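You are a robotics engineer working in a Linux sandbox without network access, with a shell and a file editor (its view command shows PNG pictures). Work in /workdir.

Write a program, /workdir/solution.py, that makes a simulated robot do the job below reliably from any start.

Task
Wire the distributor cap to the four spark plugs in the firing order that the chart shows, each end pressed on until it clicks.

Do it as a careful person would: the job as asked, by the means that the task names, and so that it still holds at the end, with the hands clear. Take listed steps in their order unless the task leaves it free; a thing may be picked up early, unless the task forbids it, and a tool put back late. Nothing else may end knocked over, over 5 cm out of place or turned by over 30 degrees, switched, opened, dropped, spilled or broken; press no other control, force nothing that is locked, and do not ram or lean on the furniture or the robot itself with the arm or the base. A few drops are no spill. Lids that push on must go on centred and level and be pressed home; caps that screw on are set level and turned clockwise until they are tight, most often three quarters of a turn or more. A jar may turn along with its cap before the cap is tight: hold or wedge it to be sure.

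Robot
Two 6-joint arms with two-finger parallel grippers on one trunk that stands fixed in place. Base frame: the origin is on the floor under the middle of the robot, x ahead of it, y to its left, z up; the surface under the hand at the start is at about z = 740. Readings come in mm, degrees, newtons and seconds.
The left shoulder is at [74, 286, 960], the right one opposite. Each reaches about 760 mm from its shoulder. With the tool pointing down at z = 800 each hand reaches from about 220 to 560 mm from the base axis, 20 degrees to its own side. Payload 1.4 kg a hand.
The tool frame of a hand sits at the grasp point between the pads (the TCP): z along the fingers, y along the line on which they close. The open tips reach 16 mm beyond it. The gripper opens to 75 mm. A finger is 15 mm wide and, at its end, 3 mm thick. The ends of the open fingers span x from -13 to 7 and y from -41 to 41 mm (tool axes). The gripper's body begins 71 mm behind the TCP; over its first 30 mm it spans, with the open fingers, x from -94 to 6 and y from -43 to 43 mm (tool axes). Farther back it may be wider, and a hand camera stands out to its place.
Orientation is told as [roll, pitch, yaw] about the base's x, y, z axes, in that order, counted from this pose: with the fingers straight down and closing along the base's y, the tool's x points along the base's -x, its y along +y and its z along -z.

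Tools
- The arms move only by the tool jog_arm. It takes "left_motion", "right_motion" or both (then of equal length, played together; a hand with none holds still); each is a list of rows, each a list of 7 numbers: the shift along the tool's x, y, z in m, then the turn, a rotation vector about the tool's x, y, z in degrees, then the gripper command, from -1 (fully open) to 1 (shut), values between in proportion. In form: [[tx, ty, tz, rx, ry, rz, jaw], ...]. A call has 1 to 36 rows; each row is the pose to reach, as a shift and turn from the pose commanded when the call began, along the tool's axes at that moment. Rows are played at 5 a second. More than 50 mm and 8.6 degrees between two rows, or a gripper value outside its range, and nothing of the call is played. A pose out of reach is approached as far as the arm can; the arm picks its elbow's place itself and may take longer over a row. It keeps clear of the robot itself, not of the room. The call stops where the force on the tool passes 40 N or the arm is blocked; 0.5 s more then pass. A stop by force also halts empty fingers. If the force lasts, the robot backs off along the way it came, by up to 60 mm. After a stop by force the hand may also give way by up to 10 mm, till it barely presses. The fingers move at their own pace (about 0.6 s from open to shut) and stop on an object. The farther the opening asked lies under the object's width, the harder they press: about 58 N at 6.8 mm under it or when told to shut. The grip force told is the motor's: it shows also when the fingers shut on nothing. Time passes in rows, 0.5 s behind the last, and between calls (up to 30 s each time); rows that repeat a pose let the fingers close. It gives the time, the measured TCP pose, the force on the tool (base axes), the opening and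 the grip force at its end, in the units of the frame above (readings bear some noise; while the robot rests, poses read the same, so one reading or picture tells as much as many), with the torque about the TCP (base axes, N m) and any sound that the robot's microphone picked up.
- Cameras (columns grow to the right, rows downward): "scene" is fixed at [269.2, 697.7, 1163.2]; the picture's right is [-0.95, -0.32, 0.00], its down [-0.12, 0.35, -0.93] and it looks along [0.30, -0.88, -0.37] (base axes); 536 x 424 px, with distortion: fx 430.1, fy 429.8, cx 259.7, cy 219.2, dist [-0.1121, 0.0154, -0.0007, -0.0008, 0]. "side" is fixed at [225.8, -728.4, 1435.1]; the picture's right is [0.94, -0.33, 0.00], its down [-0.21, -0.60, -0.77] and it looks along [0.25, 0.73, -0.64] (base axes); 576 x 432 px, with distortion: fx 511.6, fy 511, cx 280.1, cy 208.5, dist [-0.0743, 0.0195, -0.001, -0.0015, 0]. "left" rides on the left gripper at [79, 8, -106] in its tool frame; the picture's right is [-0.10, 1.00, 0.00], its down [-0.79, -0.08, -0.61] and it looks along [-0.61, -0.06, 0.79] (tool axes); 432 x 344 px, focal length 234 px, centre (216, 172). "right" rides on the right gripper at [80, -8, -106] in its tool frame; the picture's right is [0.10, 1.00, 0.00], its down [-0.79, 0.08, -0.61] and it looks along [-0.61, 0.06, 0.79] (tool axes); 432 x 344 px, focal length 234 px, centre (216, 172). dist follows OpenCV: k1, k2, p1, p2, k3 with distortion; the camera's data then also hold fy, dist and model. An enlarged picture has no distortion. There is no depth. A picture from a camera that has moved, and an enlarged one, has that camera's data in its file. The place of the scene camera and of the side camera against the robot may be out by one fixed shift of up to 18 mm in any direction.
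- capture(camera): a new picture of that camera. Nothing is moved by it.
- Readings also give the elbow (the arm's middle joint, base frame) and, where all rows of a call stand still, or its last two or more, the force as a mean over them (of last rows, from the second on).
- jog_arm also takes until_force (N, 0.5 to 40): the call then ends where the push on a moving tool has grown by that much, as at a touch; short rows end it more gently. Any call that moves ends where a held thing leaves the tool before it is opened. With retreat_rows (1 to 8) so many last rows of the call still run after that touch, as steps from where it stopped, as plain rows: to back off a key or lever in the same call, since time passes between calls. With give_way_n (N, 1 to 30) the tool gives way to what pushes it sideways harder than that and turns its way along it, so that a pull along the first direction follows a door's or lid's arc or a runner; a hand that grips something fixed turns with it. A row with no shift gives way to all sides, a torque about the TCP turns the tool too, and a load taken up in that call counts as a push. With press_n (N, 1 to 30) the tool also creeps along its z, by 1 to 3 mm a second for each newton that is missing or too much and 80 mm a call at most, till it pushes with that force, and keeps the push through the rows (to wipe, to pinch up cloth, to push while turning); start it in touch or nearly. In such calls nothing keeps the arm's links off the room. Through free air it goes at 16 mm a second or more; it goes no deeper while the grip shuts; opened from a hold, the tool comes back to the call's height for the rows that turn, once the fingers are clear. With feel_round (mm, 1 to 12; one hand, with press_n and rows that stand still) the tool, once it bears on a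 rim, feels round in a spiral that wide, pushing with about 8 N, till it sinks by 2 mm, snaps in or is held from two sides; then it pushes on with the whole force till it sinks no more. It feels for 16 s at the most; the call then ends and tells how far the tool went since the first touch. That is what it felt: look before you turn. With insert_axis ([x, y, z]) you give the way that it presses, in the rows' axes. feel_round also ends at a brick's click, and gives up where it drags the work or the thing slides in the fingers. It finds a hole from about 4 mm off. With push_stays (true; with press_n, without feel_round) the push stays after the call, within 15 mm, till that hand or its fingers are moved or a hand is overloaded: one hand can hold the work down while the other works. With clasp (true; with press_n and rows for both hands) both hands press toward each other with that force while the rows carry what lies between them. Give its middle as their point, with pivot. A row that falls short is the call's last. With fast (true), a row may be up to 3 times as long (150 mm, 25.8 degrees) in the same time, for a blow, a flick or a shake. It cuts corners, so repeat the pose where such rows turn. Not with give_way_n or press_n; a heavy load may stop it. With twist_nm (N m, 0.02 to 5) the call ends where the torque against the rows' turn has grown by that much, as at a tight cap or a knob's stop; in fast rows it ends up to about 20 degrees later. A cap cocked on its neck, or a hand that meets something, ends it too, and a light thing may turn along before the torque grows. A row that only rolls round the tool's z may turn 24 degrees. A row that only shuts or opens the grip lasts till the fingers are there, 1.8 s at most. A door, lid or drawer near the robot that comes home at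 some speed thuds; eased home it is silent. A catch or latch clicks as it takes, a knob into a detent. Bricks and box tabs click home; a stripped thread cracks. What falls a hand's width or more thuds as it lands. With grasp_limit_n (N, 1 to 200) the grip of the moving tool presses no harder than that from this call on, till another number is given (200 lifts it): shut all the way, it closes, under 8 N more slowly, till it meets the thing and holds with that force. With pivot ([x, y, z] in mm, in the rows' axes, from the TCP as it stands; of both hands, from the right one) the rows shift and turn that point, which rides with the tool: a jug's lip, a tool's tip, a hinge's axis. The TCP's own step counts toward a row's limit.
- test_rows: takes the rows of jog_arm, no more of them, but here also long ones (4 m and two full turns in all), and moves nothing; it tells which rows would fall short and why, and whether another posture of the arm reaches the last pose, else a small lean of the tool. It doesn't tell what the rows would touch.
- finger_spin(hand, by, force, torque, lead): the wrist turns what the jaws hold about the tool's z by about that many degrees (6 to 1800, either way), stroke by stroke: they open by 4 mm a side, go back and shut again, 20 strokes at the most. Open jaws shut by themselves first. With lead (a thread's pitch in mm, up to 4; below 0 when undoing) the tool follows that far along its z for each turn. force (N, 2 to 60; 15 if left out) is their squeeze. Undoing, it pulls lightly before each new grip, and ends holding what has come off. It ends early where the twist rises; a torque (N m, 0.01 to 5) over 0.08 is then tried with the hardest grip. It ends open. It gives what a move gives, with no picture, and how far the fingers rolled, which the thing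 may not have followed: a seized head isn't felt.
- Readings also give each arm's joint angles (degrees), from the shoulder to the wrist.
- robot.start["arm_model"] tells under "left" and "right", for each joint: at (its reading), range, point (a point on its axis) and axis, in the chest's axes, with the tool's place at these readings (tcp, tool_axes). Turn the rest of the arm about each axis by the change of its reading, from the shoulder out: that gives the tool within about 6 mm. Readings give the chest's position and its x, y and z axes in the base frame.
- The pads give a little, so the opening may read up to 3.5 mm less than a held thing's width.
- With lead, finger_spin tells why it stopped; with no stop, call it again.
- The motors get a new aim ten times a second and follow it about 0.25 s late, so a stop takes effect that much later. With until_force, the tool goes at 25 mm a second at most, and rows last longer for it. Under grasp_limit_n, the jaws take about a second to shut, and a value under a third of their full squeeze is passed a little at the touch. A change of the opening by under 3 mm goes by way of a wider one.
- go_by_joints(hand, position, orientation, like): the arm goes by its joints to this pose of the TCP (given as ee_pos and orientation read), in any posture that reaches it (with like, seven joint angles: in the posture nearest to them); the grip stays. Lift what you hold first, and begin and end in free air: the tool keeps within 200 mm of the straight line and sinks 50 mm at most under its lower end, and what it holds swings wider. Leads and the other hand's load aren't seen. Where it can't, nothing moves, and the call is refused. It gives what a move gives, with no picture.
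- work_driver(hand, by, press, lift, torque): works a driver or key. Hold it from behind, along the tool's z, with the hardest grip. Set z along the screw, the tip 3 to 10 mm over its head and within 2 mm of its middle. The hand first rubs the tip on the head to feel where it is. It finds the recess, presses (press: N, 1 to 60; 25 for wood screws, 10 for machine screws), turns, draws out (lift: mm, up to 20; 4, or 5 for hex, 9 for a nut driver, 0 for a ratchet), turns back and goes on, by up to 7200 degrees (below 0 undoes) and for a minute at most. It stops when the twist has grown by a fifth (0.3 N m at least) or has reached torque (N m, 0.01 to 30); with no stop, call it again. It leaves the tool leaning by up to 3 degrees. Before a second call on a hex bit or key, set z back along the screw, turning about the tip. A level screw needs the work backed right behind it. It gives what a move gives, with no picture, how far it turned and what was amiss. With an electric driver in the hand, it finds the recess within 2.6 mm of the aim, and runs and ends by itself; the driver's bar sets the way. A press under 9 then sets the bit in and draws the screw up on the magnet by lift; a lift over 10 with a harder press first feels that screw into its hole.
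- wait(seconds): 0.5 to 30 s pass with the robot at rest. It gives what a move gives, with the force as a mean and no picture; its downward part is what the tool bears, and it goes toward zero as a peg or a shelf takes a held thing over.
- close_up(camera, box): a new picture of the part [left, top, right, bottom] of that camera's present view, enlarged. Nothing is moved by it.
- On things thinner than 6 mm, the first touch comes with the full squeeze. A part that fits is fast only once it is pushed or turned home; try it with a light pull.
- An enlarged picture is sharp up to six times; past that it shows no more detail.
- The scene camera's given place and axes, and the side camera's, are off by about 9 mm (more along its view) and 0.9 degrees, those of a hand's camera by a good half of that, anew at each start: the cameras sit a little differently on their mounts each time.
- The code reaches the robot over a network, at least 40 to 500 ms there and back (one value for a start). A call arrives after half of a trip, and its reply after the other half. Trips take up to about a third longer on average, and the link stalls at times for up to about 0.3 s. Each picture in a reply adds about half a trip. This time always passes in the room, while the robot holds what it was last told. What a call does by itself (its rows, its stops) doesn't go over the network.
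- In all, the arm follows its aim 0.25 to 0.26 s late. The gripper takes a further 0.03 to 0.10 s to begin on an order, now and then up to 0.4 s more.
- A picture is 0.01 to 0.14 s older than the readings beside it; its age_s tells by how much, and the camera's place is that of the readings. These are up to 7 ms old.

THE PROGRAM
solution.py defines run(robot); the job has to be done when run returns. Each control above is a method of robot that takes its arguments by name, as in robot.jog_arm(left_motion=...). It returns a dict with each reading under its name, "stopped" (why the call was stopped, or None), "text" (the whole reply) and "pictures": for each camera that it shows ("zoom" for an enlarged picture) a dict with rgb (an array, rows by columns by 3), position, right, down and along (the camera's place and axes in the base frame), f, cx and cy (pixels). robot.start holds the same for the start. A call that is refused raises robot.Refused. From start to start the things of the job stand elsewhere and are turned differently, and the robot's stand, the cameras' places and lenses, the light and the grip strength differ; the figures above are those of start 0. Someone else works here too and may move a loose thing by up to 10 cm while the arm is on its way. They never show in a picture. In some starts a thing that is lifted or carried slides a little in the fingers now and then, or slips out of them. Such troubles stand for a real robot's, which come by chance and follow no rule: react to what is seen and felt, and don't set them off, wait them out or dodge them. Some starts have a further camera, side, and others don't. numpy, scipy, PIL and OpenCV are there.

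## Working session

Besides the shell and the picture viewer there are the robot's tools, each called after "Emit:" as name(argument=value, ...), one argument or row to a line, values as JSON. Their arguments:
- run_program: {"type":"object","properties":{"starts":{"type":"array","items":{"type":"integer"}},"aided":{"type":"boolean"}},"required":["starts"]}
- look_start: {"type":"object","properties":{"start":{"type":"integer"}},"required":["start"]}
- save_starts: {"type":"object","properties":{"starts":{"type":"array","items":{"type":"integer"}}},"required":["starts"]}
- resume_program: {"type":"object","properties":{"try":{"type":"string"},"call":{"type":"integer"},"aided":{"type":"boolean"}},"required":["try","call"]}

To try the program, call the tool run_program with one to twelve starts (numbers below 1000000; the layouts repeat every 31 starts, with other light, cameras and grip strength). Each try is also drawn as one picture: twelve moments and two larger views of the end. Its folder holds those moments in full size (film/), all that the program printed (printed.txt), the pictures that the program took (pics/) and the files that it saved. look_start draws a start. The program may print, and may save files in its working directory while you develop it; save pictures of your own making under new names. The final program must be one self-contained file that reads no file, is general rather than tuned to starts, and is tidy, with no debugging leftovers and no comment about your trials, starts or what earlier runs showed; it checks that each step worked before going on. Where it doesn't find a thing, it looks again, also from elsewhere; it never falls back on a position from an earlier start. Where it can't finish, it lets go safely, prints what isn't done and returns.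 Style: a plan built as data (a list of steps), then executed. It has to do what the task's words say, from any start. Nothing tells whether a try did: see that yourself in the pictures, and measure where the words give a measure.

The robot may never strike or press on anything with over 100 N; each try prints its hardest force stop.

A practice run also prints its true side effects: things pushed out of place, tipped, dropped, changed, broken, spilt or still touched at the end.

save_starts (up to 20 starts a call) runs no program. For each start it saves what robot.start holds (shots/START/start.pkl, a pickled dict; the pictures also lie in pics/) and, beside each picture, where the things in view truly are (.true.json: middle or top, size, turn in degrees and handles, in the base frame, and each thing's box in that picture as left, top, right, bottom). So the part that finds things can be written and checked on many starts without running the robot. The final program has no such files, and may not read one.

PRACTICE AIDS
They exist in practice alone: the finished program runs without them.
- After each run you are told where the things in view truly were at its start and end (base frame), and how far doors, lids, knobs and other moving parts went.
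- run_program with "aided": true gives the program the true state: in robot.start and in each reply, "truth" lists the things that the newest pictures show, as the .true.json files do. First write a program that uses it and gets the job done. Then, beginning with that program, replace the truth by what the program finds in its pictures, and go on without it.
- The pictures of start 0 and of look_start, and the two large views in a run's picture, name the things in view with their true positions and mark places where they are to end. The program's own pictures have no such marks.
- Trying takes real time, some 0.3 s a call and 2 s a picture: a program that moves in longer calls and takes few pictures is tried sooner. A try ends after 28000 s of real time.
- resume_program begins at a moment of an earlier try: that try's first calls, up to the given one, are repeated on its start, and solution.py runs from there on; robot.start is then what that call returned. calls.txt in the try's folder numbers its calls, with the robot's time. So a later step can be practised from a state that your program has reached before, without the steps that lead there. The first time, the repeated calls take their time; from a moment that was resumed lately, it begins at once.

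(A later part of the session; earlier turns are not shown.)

View /workdir/view/s7.png

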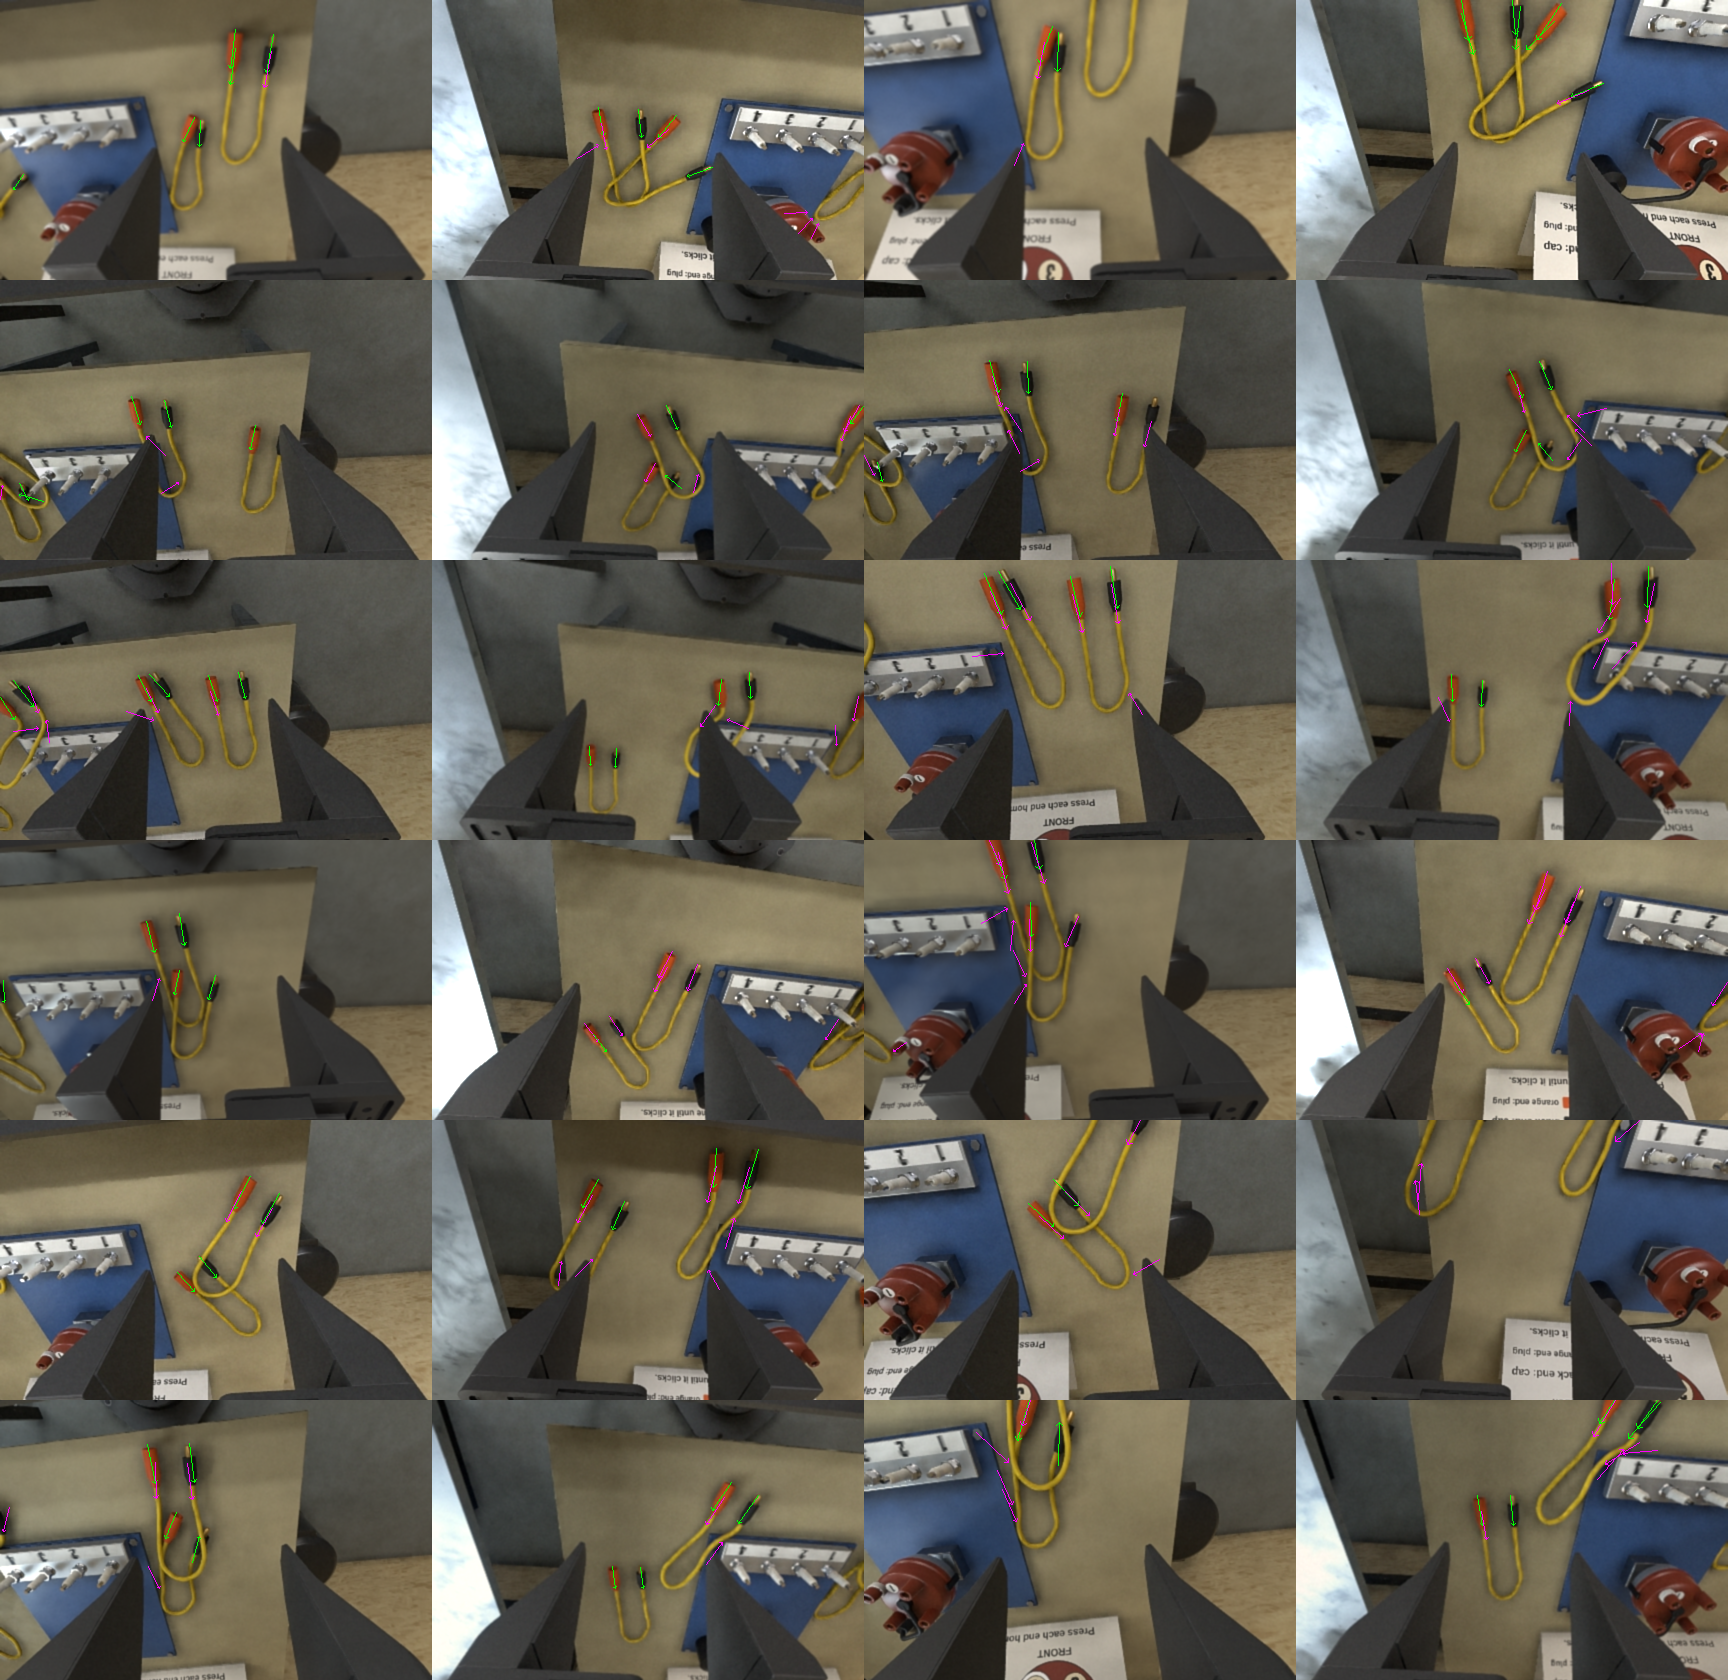

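```bash
cd /workdir; ls dev dev/src; cat dev/build.py; cat dev/src/a_head.py dev/src/b_vision.py
```

```text
dev:
__pycache__
ba0.py
bm.py
boards.pkl
build.py
cal.pkl
core.py
dbg.py
ex.py
exp010.py
exp013.py
exp014.py
lib.py
mont.py
n.sh
par.json
refine.py
show.py
sol.py
sol_old.py
src
src_old
t1.py
t10.py
t11.py
t12.py
t13.py
t14.py
t15.py
t2.py
t3.py
t4.py
t5.py
t6.py
t7.py
t8.py
t9.py

dev/src:
a_head.py
b_vision.py
c_models.py
d_robot.py
import glob
s='\n\n'.join(open(f).read().rstrip('\n')+'\n' for f in sorted(glob.glob('/workdir/dev/src/*.py')))
open('/workdir/dev/sol.py','w').write(s)
"""Wires a distributor cap to four spark plugs, with both hands and by the hands' cameras.

One hand lifts a lead by one end and the other takes the hanging end. Both carry the lead over
the board, and each lines its end up with its post and presses until the end is heard to snap.
Lengths are in mm, angles in degrees and forces in newtons; poses are 4 x 4 matrices.
"""
from collections import namedtuple

import cv2
import numpy as np
from scipy.spatial.transform import Rotation

X_AXIS, Y_AXIS, UP = np.eye(3)
HANDS = ("left", "right")
OTHER = {"left": "right", "right": "left"}
SIDE = {"left": 1, "right": -1}
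TABLE = 740.0


class Trouble(Exception):
    """A step did not work."""


# ---------------------------------------------------------------- geometry

def length(v):
    return np.linalg.norm(v, axis=-1)


def unit(v):
    return np.asarray(v, float) / np.maximum(length(v), 1e-9)[..., None]


def dot(a, b):
    return (a * b).sum(-1)


def turn(axis, degrees):
    """Rotation matrices about an axis."""
    vectors = np.nan_to_num(np.radians(np.asarray(degrees, float))[..., None] * axis)
    return Rotation.from_rotvec(vectors.reshape(-1, 3)).as_matrix().reshape(vectors.shape + (3,))


def angle_between(a, b):
    return np.degrees(np.arccos(np.clip(dot(unit(a), unit(b)), -1, 1)))


def angle_about(axis, a, b):
    """The signed angle from a to b, seen along an axis."""
    return np.degrees(np.arctan2(dot(axis, np.cross(a, b)), dot(a, b) - dot(a, axis) * dot(b, axis)))


def heading(v):
    return angle_about(UP, X_AXIS, v)


def frame(rotation=np.eye(3), origin=(0, 0, 0)):
    pose = np.zeros(np.broadcast_shapes(np.shape(rotation)[:-2], np.shape(origin)[:-1]) + (4, 4))
    pose[..., :3, :3], pose[..., :3, 3], pose[..., 3, 3] = rotation, origin, 1
    return pose


def shift(by):
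    return frame(origin=by)


def inverse(pose):
    return np.linalg.inv(pose)


def rotate(pose, vectors):
    return (pose[..., :3, :3] @ np.asarray(vectors, float)[..., None])[..., 0]


def place(pose, points):
    return rotate(pose, points) + pose[..., :3, 3]


def nudge(step):
    """Pose of a step: three shifts, then a rotation vector."""
    return frame(turn(step[3:], 1), step[:3])


def step_of(pose):
    return np.r_[pose[:3, 3], np.degrees(Rotation.from_matrix(pose[:3, :3]).as_rotvec())]


def squared_up(columns):
    u, _, v = np.linalg.svd(np.array(columns, float).T)
    return u @ v


def tool_pose(position, pitch=0, yaw=0, roll=0):
    """Tool pose in the robot's own terms; a negative pitch points the fingers ahead."""
    return frame(turn(UP, yaw) @ turn(Y_AXIS, pitch) @ turn(X_AXIS, roll) @ np.diag([-1.0, 1, -1]), position)


def grid(*axes):
    return np.stack(np.meshgrid(*axes, indexing="ij"), -1).reshape(-1, len(axes)).astype(float)


def ramp(x, low, high):
    return np.clip((x - low) / (high - low), 0, 1)


def scatter_of(*sigmas):
    return np.diag(np.square(np.array(sigmas, float)))
# ---------------------------------------------------------------- pictures and shapes

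def likeness(rgb, colour):
    """How well each pixel matches a named colour, from 0 to 1."""
    r, g, b = (rgb[..., k] + 3 for k in range(3))
    top, low = np.maximum(np.maximum(r, g), b), np.minimum(np.minimum(r, g), b)
    purity, hue = (top - low) / top, (g - b) / np.maximum(r - b, 1)
    if colour == "red":
        return ramp(r / g, 1.35, 1.7) * ramp(hue, 0.3, 0.2) * ramp(r, 14, 24)
    if colour == "orange":
        return ramp(r / g, 1.4, 1.7) * ramp(hue, 0.12, 0.2) * ramp(purity, 0.55, 0.68) * ramp(r, 25, 40)
    if colour == "shaded":
        return np.maximum(likeness(rgb, "orange"), ramp(top, 60, 40))
    if colour == "yellow":
        return ramp(r / g, 1.55, 1.4) * ramp(g / b, 2.0, 2.7) * ramp(r, 25, 40)
    if colour == "blue":
        return ramp(b / r, 1.3, 1.8) * ramp(b, 18, 30)
    if colour == "white":
        return ramp(purity, 0.28, 0.16) * ramp(top, 60, 90)
    if colour == "black":
        return ramp(top, 85, 60) * ramp(top - low, 26, 14)
    if colour == "grey":
        return ramp(top, 130, 95) * ramp(purity, 0.4, 0.25)
    if colour == "brass":
        return ramp(r / b, 1.3, 1.7)
    return np.ones_like(r)


def white_balance(rgb):
    """Gains that give the table, which fills much of the picture, its known colour."""
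    r, g, b = (rgb[..., k] + 1.0 for k in range(3))
    table = (r > 60) & (r / g > 0.93) & (r / g < 1.3) & (g / b > 1.15) & (g / b < 1.6)
    return np.array([128, 117, 88]) / np.median(rgb[table], 0) if table.mean() > 0.05 else np.ones(3)


class View:
    """A picture with its lens; `pose` takes camera axes to the world."""

    def __init__(self, picture, pose=None, balance=1.0):
        self.rgb = cv2.GaussianBlur(picture["rgb"].astype(np.float32) * np.float32(balance), (0, 0), 0.7)
        self.size = np.array(self.rgb.shape[1::-1])
        self.focal = np.array([picture["f"], picture.get("fy", picture["f"])])
        self.centre = np.array([picture["cx"], picture["cy"]]) - 0.5
        self.dist = np.array(picture.get("dist", np.zeros(5)), float)
        told = frame(squared_up([picture[k] for k in ("right", "down", "along")]), picture["position"])
        self.pose = told if pose is None else pose

    def project(self, points):
        local = (points - self.pose[:3, 3]) @ self.pose[:3, :3]
        flat = local[..., :2] / np.maximum(local[..., 2:], 1e-3)
        r2 = np.minimum((flat ** 2).sum(-1, keepdims=True), 2)
        return flat * (1 + self.dist[0] * r2 + self.dist[1] * r2 ** 2) * self.focal + self.centre

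    def rays(self, pixels):
        flat = seen = (np.asarray(pixels, float) - self.centre) / self.focal
        for _ in range(4 if self.dist.any() else 0):
            r2 = (flat ** 2).sum(-1, keepdims=True)
            flat = seen / (1 + self.dist[0] * r2 + self.dist[1] * r2 ** 2)
        return np.concatenate([flat, np.ones_like(flat[..., :1])], -1) @ self.pose[:3, :3].T

    def shows(self, pixels, margin=0):
        return ((pixels >= margin) & (pixels <= self.size - 1 - margin)).all(-1)

    def colours(self, pixels):
        table = np.clip(pixels, -9, 9999).astype(np.float32).reshape(-1, pixels.shape[-2], 2)
        found = cv2.remap(self.rgb, table, None, cv2.INTER_LINEAR, borderMode=cv2.BORDER_REPLICATE)
        return found.reshape(pixels.shape[:-1] + (3,))

    def read(self, image, pixels):
        """The values of an image of this view's size at pixels; zero outside."""
        column, row = np.moveaxis(np.clip(pixels + 0.5, 0, self.size - 1).astype(int), -1, 0)
        return image[row, column] * self.shows(pixels)

    def edge_profile(self, pixels, normals, colours, reach):
        """Along each normal, pixel by pixel, how much it looks like the border of that colour."""
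        steps = np.arange(-reach - 4, reach + 5)
        line = pixels[:, None] + steps[:, None] * normals[:, None]
        rgb = self.colours(line)
        tone = rgb ** 0.75
        slope = np.linalg.norm(tone[:, 2:] - tone[:, :-2], axis=-1)
        match = np.zeros(rgb.shape[:2])
        for colour in set(colours):
            match[colours == colour] = likeness(rgb[colours == colour], colour)
        inner = np.maximum(match[:, 2:-6], match[:, 1:-7])
        outer = np.minimum(match[:, 6:-2], match[:, 7:-1])
        cable = likeness(rgb, "yellow")
        cable[colours == "brass"] = 0
        clear = 1 - np.maximum(cable[:, 2:-6], cable[:, 6:-2])
        before, here, after = slope[:, 2:-4], slope[:, 3:-3], slope[:, 4:-2]
        peak = (here >= before) & (here > after) & self.shows(line[:, 4:-4], 2)
        score = peak * ramp(here, 0.7, 2.5) * (here / (here + 3)) * inner * (1 - 0.6 * outer) * clear
        exact = steps[4:-4] + 0.5 * (after - before) / np.maximum(2 * here - before - after, 1e-3)
        return score, exact


class Shape:
    """A rigid body made of upright cone sections and boxes, each of one colour."""

    def __init__(self, turned, boxes=()):
        cones = [(colour, (x, y, z0, z1, r0, r1)) for colour, (x, y), profile in turned
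                 for (z0, r0), (z1, r1) in zip(profile, profile[1:]) if z1 > z0]
        self.cones = np.array([c for _, c in cones], float).reshape(-1, 6)
        self.boxes = np.array([b for _, *b in boxes], float).reshape(-1, 2, 3)
        self.colours = np.array([c for c, _ in cones] + [b[0] for b in boxes] + ["none"])

    def hit(self, eye, rays):
        """Index of the piece that each ray meets first, or -1."""
        x, y, z0, z1, r0, r1 = self.cones.T
        dx, dy, dz = (rays[:, k:k + 1] + 1e-9 for k in range(3))
        ox, oy, taper = eye[0] - x, eye[1] - y, (r1 - r0) / (z1 - z0)
        radius = r0 + taper * (eye[2] - z0)
        a = dx ** 2 + dy ** 2 - (taper * dz) ** 2
        b = ox * dx + oy * dy - radius * taper * dz
        root = b ** 2 - a * (ox ** 2 + oy ** 2 - radius ** 2)
        t = (-b - np.sqrt(np.maximum(root, 0))) / a
        z = eye[2] + t * dz
        depth = np.where((root > 0) & (t > 0) & (z > z0) & (z < z1), t, np.inf)
        for level, r in ((z0, r0), (z1, r1)):
            t = (level - eye[2]) / dz
            depth = np.minimum(depth, np.where((t > 0) & (np.hypot(ox + t * dx, oy + t * dy) < r), t, np.inf))
        t = (self.boxes - eye) / (rays[:, None, None] + 1e-9)
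        enter, leave = t.min(2).max(-1), t.max(2).min(-1)
        depth = np.c_[depth, np.where((enter < leave) & (enter > 0), enter, np.inf)]
        return np.where(np.isfinite(depth.min(1)), depth.argmin(1), -1)

    def curves(self, eye, gap):
        """Points, tangents and pieces of all curves that may show as an outline from `eye`."""
        found = []

        def line(piece, a, b):
            count = int(np.linalg.norm(b - a) / (gap * np.linalg.norm((a + b) / 2 - eye)) + 0.5)
            along = (np.arange(count)[:, None] + 0.5) / max(count, 1)
            found.append((a + along * (b - a), np.tile(unit(b - a), (count, 1)), np.full(count, piece)))

        for piece, (x, y, z0, z1, r0, r1) in enumerate(self.cones):
            for z, r in ((z0, r0), (z1, r1)):
                count = int(2 * np.pi * r / (gap * np.linalg.norm(eye - (x, y, z)))) + 1
                angle = np.arange(count) * 2 * np.pi / count
                cos, sin, zero = np.cos(angle), np.sin(angle), np.zeros(count)
                found.append((np.c_[x + r * cos, y + r * sin, z + zero], np.c_[-sin, cos, zero], np.full(count, piece)))
            graze = (r0 + (r1 - r0) * (eye[2] - z0) / (z1 - z0)) / np.hypot(eye[0] - x, eye[1] - y)
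            for side in (-1, 1) if abs(graze) < 1 else ():
                angle = np.arctan2(eye[1] - y, eye[0] - x) + side * np.arccos(graze)
                out = np.array([np.cos(angle), np.sin(angle), 0])
                line(piece, (x, y, z0) + r0 * out, (x, y, z1) + r1 * out)
        for piece, box in enumerate(self.boxes, len(self.cones)):
            for corner in np.ndindex(2, 2, 2):
                for axis in np.flatnonzero(np.array(corner) == 0):
                    line(piece, box[corner, (0, 1, 2)], box[corner + (np.arange(3) == axis), (0, 1, 2)])
        return [np.concatenate(part) for part in zip(*found)]

    def outline(self, view, pose, spacing=5):
        """Visible outline points in the shape's frame, their outward picture normals and colours."""
        back = inverse(pose)
        eye = place(back, view.pose[:3, 3])
        points, tangents, pieces = self.curves(eye, spacing / view.focal[0])
        pixels = view.project(place(pose, points))
        along = view.project(place(pose, points + 0.2 * tangents)) - pixels
        scale = 0.2 * view.focal[0] / np.linalg.norm(points - eye, axis=1)
        keep = view.shows(pixels, 3) & (np.linalg.norm(along, axis=1) > 0.3 * scale)
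        keep &= self.colours[pieces] != "plain"
        points, pieces, pixels = points[keep], pieces[keep], pixels[keep]
        normals = unit(along[keep]) @ np.array([[0, 1], [-1, 0]])
        one, other = (self.hit(eye, view.rays(pixels + s * normals) @ back[:3, :3].T) for s in (-0.3, 0.3))
        inward = (one == pieces) & (self.colours[other] != self.colours[pieces])
        outward = (other == pieces) & (self.colours[one] != self.colours[pieces])
        keep = inward | outward
        return points[keep], (normals * np.where(inward, 1, -1)[:, None])[keep], self.colours[pieces[keep]]


def match_edges(view, world, normals, colours, reach):
    """For outline points, the offset in pixels to the likeliest edge and how much it counts."""
    score, exact = view.edge_profile(view.project(world), normals, colours, reach)
    best = (score * np.exp(-0.5 * (exact / (0.8 * reach)) ** 2)).argmax(1)
    rows = np.arange(len(best))
    return exact[rows, best], ramp(score[rows, best], 0.05, 0.4)


def fit(shape, moved, views, scatter, reaches, step=np.zeros(6)):
    """Fits a shape's outline to views. `moved(step)` is its pose, `scatter` the prior covariance of the step.

    Returns the step, its covariance and the share of the outline that lies on edges.
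    """
    prior = np.linalg.inv(scatter)
    for reach in reaches:
        terms = []
        for view in views:
            points, normals, colours = shape.outline(view, moved(step))
            if len(points):
                world = place(moved(step), points)
                offset, weight = match_edges(view, world, normals, colours, reach)
                terms.append((view, points, normals, (view.project(world) * normals).sum(1) + offset, weight))
        if not terms:
            return step, scatter, 0.0
        found = np.concatenate([t[4] for t in terms])

        def misses(by):
            at = moved(by)
            return np.concatenate([(v.project(place(at, p)) * n).sum(1) - goal for v, p, n, goal, _ in terms])

        for width in (0.5, 0.35, 0.25, 0.2):
            miss = misses(step)
            slopes = np.array([(misses(step + 0.01 * e) - miss) / 0.01 for e in np.eye(6)]).T
            noise = max(0.6, width * reach)
            weight = found / (1 + (miss / noise) ** 2) ** 2 / (2 * noise) ** 2
            certainty = slopes.T @ (slopes * weight[:, None]) + prior
            step = step - np.linalg.solve(certainty, slopes.T @ (weight * miss) + prior @ step)
    return step, np.linalg.inv(certainty), (found * (np.abs(misses(step)) < 1.2)).mean()


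def search(shape, moved, views, scatter, blurs):
    """Rough placing of a shape: random steps, narrowed to those whose outline parts the colours best."""
    chance = np.random.default_rng(0)
    mean, spread, prior = np.zeros(6), 1.7 * scatter, np.linalg.inv(scatter)
    maps = [{c: likeness(view.rgb, c) for c in set(shape.colours) - {"plain", "metal", "none"}} for view in views]
    for blur in blurs:
        trials = chance.multivariate_normal(mean, spread, 800)
        score, count = np.zeros(len(trials)), 1
        for view, likes in zip(views, maps):
            points, normals, colours = shape.outline(view, moved(mean), 7)
            pixels = view.project(place(moved(mean), points))
            slopes = np.array([view.project(place(moved(mean + 0.1 * e), points)) - pixels for e in np.eye(6)]) / 0.1
            at = pixels + np.tensordot(trials - mean, slopes, 1)
            for colour, like in likes.items():
                own = colours == colour
                if own.any():
                    soft = cv2.GaussianBlur(like, (0, 0), 0.6 * blur)
                    inner, outer = (cv2.remap(soft, (at[:, own] + s * normals[own]).astype(np.float32), None,
                                              cv2.INTER_LINEAR, borderMode=cv2.BORDER_REPLICATE) for s in (-blur, blur))
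                    score, count = score + (inner - outer).sum(1), count + own.sum()
        best = trials[np.argsort(0.002 * (trials @ prior * trials).sum(1) - score / count)[:40]]
        mean, spread = best.mean(0), 1.5 * np.cov(best.T) + 0.0004 * scatter
    return mean


def stepping(pose, pivot):
    """The poses that `pose` takes when steps are made in the axes of `pivot`."""
    rest = inverse(pivot) @ pose
    return lambda step: pivot @ nudge(step) @ rest
```

```bash
cd /workdir; cat dev/src/c_models.py
```

```text
# ---------------------------------------------------------------- the things of the job

class Fingers:
    """The outline of the open fingers as their own hand's camera sees it."""

    colours = np.array(["grey"])
    line = np.array([[-43.5, 37.5, -43.6], [-26.0, 37.5, -16.3], [-11.4, 37.5, 5.6], [2.6, 37.5, 16.0],
                     [6.0, 40.2, 16.0], [9.0, 40.1, 5.0], [6.6, 44.1, -8.0], [9.4, 45.7, -22.0],
                     [8.5, 52.8, -36.0], [8.6, 58.5, -50.0]])

    def outline(self, view, pose, spacing=3):
        points, normals = [], []
        for side in (1, -1):
            line = self.line * [1, side, 1]
            pixels = view.project(place(pose, line))
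            for a, b, u, v in zip(line, line[1:], pixels, pixels[1:]):
                count = max(1, int(length(v - u) / spacing))
                points.append(a + (np.arange(count)[:, None] + 0.5) / count * (b - a))
                normals.append(np.tile(side * unit(v - u) @ np.array([[0, -1], [1, 0]]), (count, 1)))
        points = np.concatenate(points)
        return points, np.concatenate(normals), np.repeat(self.colours, len(points))


# A lead end's frame has its origin at the open tip and z toward the cable. Profiles are (z, radius).
KINDS = ("black", "orange")
MIDDLE = np.array([0, 0, 23.0])
END_PARTS = {
    "black": [("brass", [(0, 2.4), (2, 3.75), (12.75, 3.75)]), ("black", [(12.75, 8.5), (34.3, 8.5), (47, 4.85)]),
              ("plain", [(47, 3.5), (57, 3.5)])],
    "orange": [("orange", [(0, 8.8), (31.4, 8.8), (46, 4.75)]), ("plain", [(46, 3.5), (56, 3.5)])]}
# Between the fingers an end's flanks are hidden, and its top lies in their shadow.
HELD_PARTS = {
    "black": [("brass", [(0, 2.4), (2, 3.75), (12.75, 3.75)]), ("black", [(12.75, 8.5), (14, 8.5)]),
              ("plain", [(14, 8.5), (34.3, 8.5), (39, 7.15)]), ("black", [(39, 7.15), (47, 4.85)]),
              ("plain", [(47, 3.5), (57, 3.5)])],
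    "orange": [("orange", [(0, 8.8), (11, 8.8)]), ("plain", [(11, 8.8), (31.4, 8.8), (36, 7.52)]),
               ("shaded", [(36, 7.52), (46, 4.75)]), ("plain", [(46, 3.5), (56, 3.5)])]}
ENDS, HELD_ENDS = ({kind: Shape([(colour, (0, 0), profile) for colour, profile in parts[kind]]) for kind in KINDS}
                   for parts in (END_PARTS, HELD_PARTS))
# Places (sideways, along) that are on an end, beside it and on its cable.
PROBES = {
    "black": (np.r_[grid((-5, 0, 5), (17, 23, 30)), grid((0,), (37, 42))],
              np.r_[grid((-13, 13), (17, 25, 33)), grid((-8, 8), (6,)), grid((-10, 10), (43,)), grid((0,), (53,))],
              grid((0,), (53, 60, 68))),
    "orange": (np.r_[grid((-5.5, 0, 5.5), (4, 12, 20, 28)), grid((0,), (35, 41))],
               np.r_[grid((-13, 13), (4, 14, 24)), grid((-5, 0, 5), (-7,)), grid((-10, 10), (42,)), grid((0,), (53,))],
               grid((0,), (53, 60, 68)))}

# The board's frame has its origin on the table under the cap, x away from the plugs and y to the left.
# As the chart shows, the towers follow the firing order clockwise from the white collar.
FIRING_ORDER = (1, 3, 4, 2)
TOWERS = dict(zip(FIRING_ORDER, [(-23.0, -23.0), (-23.0, 23.0), (23.0, 23.0), (23.0, -23.0)]))
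PLUGS = {number: (-135.2, 130.0 - 52 * number) for number in FIRING_ORDER}
POSTS = {"black": TOWERS, "orange": PLUGS}
POST_TOP = {"black": 130.6, "orange": 80.0}
SEATED_DEPTH = {"black": 12.4, "orange": 20.5}
BOARD_PARTS = (
    [("red", (0, 0), [(74.7, 42.65), (82, 42.65), (85, 40.2), (104, 39.4), (107.5, 36.1), (108.1, 35)]),
     ("white", TOWERS[1], [(110.3, 9.28), (118.1, 9.28)]),
     ("plain", (0, 0), [(34, 13), (50, 13), (60, 40), (74.7, 40)]),
     ("plain", (0, 0), [(108, 7), (118, 7)]),
     ("black", (81, -75), [(6, 25.3), (60.5, 25.3)])]
    + [("red", at, [(106.1, 8.15), (POST_TOP["black"], 7.2)]) for at in TOWERS.values()]
    + [part for at in PLUGS.values() for part in (
        ("plain", at, [(24.2, 9.5), (39.6, 9)]),
        ("white", at, [(39.6, 5.76), (70, 4.96), (71.8, 4.4)]),
        ("metal", at, [(71.8, 2.55), (POST_TOP["orange"], 2.55)]))])
BOARD_BOXES = [("blue", (-174.8, -124.6, 0), (115, 124.6, 6)), ("plain", (-170, -106, 6), (-120, 106, 24.2)),
               ("plain", (-26, -26, 6), (26, 26, 34)), ("white", (-170.9, -103.7, 24.2), (-150.1, 103.7, 24.3))]
# What the hands keep clear of: table, plate, rail, plugs, cap, coil, chart and the bench at the right.
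SOLIDS = [((-400, -500, -500), (500, 500, -10)), ((-175, -125, 0), (115, 125, 6)), ((-171, -106, 0), (-120, 106, 25)),
          ((-145, -88, 0), (-125, 88, 80)), ((-38, -38, 0), (38, 38, 125)), ((55, -101, 0), (107, -10, 140)),
          ((130, -170, 0), (400, 260, 280)), ((-500, -900, 90), (500, -385, 145))]
ARCH_HEIGHT = 265


def post_top(cylinder, kind):
    return np.r_[POSTS[kind][cylinder], POST_TOP[kind]]


def board_shape(wired):
    """The board with the ends of these cylinders' leads on their posts."""
    return Shape(BOARD_PARTS + [
        ("plain", POSTS[kind][cylinder], [(z + POST_TOP[kind] - SEATED_DEPTH[kind], r) for z, r in profile])
        for cylinder in wired for kind in KINDS for _, profile in END_PARTS[kind]], BOARD_BOXES)


def board_score(view, poses):
    """How well a view shows the board's colours at each of several poses."""
    ring = np.array([[-186, -137, 0], [127, -137, 0], [127, 137, 0], [-186, 137, 0], [-186, -137, 0]])
    probes = [("blue", grid(range(-110, 110, 20), range(-110, 111, 20), (6,)), 1.0),
              ("blue", np.concatenate([np.linspace(a, b, 14) for a, b in zip(ring, ring[1:])]), -1.0),
              ("white", np.linspace((-158, -95, 23), (-158, 95, 23), 12), 0.4),
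              ("red", grid((-22, 0, 22), (-22, 0, 22), (92, 102)), 0.5)]
    return sum(weight * view.read(cv2.GaussianBlur(likeness(view.rgb, colour), (0, 0), 1.5),
                                  view.project(place(poses[:, None], points))).mean(1)
               for colour, points, weight in probes)


def find_board(views):
    """The board's rough x, y and yaw on the table, and how well the views bear it out."""
    best = np.array([500.0, -80, 0])
    for spans, gaps in (((200, 260, 32), (20, 20, 8)), ((20, 20, 8), (5, 5, 2))):
        trials = best + grid(*[range(-span, span + 1, gap) for span, gap in zip(spans, gaps)])
        poses = frame(turn(UP, trials[:, 2]), trials * [1, 1, 0] + TABLE * UP)
        scores = sum(board_score(view, poses) for view in views) / len(views)
        best = trials[scores.argmax()]
    return best, scores.max()


def end_pose(middle, axis, facing=None):
    """The frame of an end; its x axis comes as near to `facing` as it can, by default to straight down."""
    facing = 0.01 * X_AXIS - UP if facing is None else facing
    across = unit(np.cross(axis, facing))
    axis = np.broadcast_to(axis, across.shape)
    return frame(np.stack([np.cross(across, axis), across, axis], -1), middle - MIDDLE[2] * axis)


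def spot(view, kind, depths, axes):
    """Ends of one kind in a view, as (score, pose), best first. `depths(rays)` and `axes` are what is tried."""
    boot, cable = likeness(view.rgb, kind), likeness(view.rgb, "yellow")
    near_cable = cv2.distanceTransform((cable < 0.5).astype(np.uint8), cv2.DIST_L2, 3) < 0.2 * view.focal[0]
    pixels = np.argwhere((cv2.erode(boot, np.ones((3, 3))) > 0.4) & near_cable)[:, ::-1]
    pixels = pixels[(pixels % int(1 + np.sqrt(len(pixels) / 2500)) == 0).all(1)]
    rays, cable = view.rays(pixels), cv2.dilate(cable, np.ones((3, 3)))
    middles = (view.pose[:3, 3] + rays[:, None] * depths(rays)[..., None]).reshape(-1, 3)
    at, scores = view.project(middles), []
    for axis in axes:
        across = unit(np.cross(axis, middles - view.pose[:3, 3]))
        spans = np.stack([view.project(middles + across) - at, view.project(middles + axis) - at], 1)
        on, beside, behind = (view.read(image, at[:, None] + (probes - MIDDLE[1:]) @ spans).mean(1)
                              for image, probes in zip((boot, boot, cable), PROBES[kind]))
        scores.append(on * (1 - beside) ** 2 * (0.2 + 0.8 * behind))
    scores, choice, found = np.max(scores, 0), np.argmax(scores, 0), []
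    while len(scores) and scores.max() > 0.3:
        best = scores.argmax()
        found.append((scores[best], end_pose(middles[best], axes[choice[best]])))
        scores[length(at - at[best]) < 24 * view.focal[0] / length(middles[best] - view.pose[:3, 3])] = 0
    return found


def spot_lying(view, kind):
    def depths(rays):
        return (TABLE + 9 - view.pose[2, 3]) / np.minimum(rays[:, 2:], -0.2)

    return spot(view, kind, depths, turn(UP, np.arange(0, 360, 10)) @ X_AXIS)


def spot_hanging(view, kind, near):
    depth = place(inverse(view.pose), near)[2] * np.array([0.68, 0.78, 0.89, 1, 1.12, 1.26, 1.42])
    axes = np.concatenate([turn(view.pose[:3, 2], np.arange(-50, 51, 10)) @ turn(view.pose[:3, 0], lean) @ UP
                           for lean in (-25, 0, 25)])
    return spot(view, kind, lambda rays: depth, axes)


def locate(shape, views, guess, scatter):
    """Fits an end near a guess; returns its pose and the share of its outline that was seen."""
    moved = stepping(guess, guess @ shift(MIDDLE))
    size = views[0].focal[0] / length(place(guess, MIDDLE) - views[0].pose[:3, 3])
    blur = np.clip(size * np.sqrt(np.diag(scatter)[:3].max()), 4, 16)
    step = search(shape, moved, views[:1], scatter, np.r_[np.geomspace(blur, 2, 7), 2])
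    step, _, support = fit(shape, moved, views[:1], scatter, (4, 3, 2), step)
    if len(views) > 1:
        step, _, support = fit(shape, moved, views, scatter, (8, 6, 4, 3, 2, 2), step)
    return moved(step), support
```

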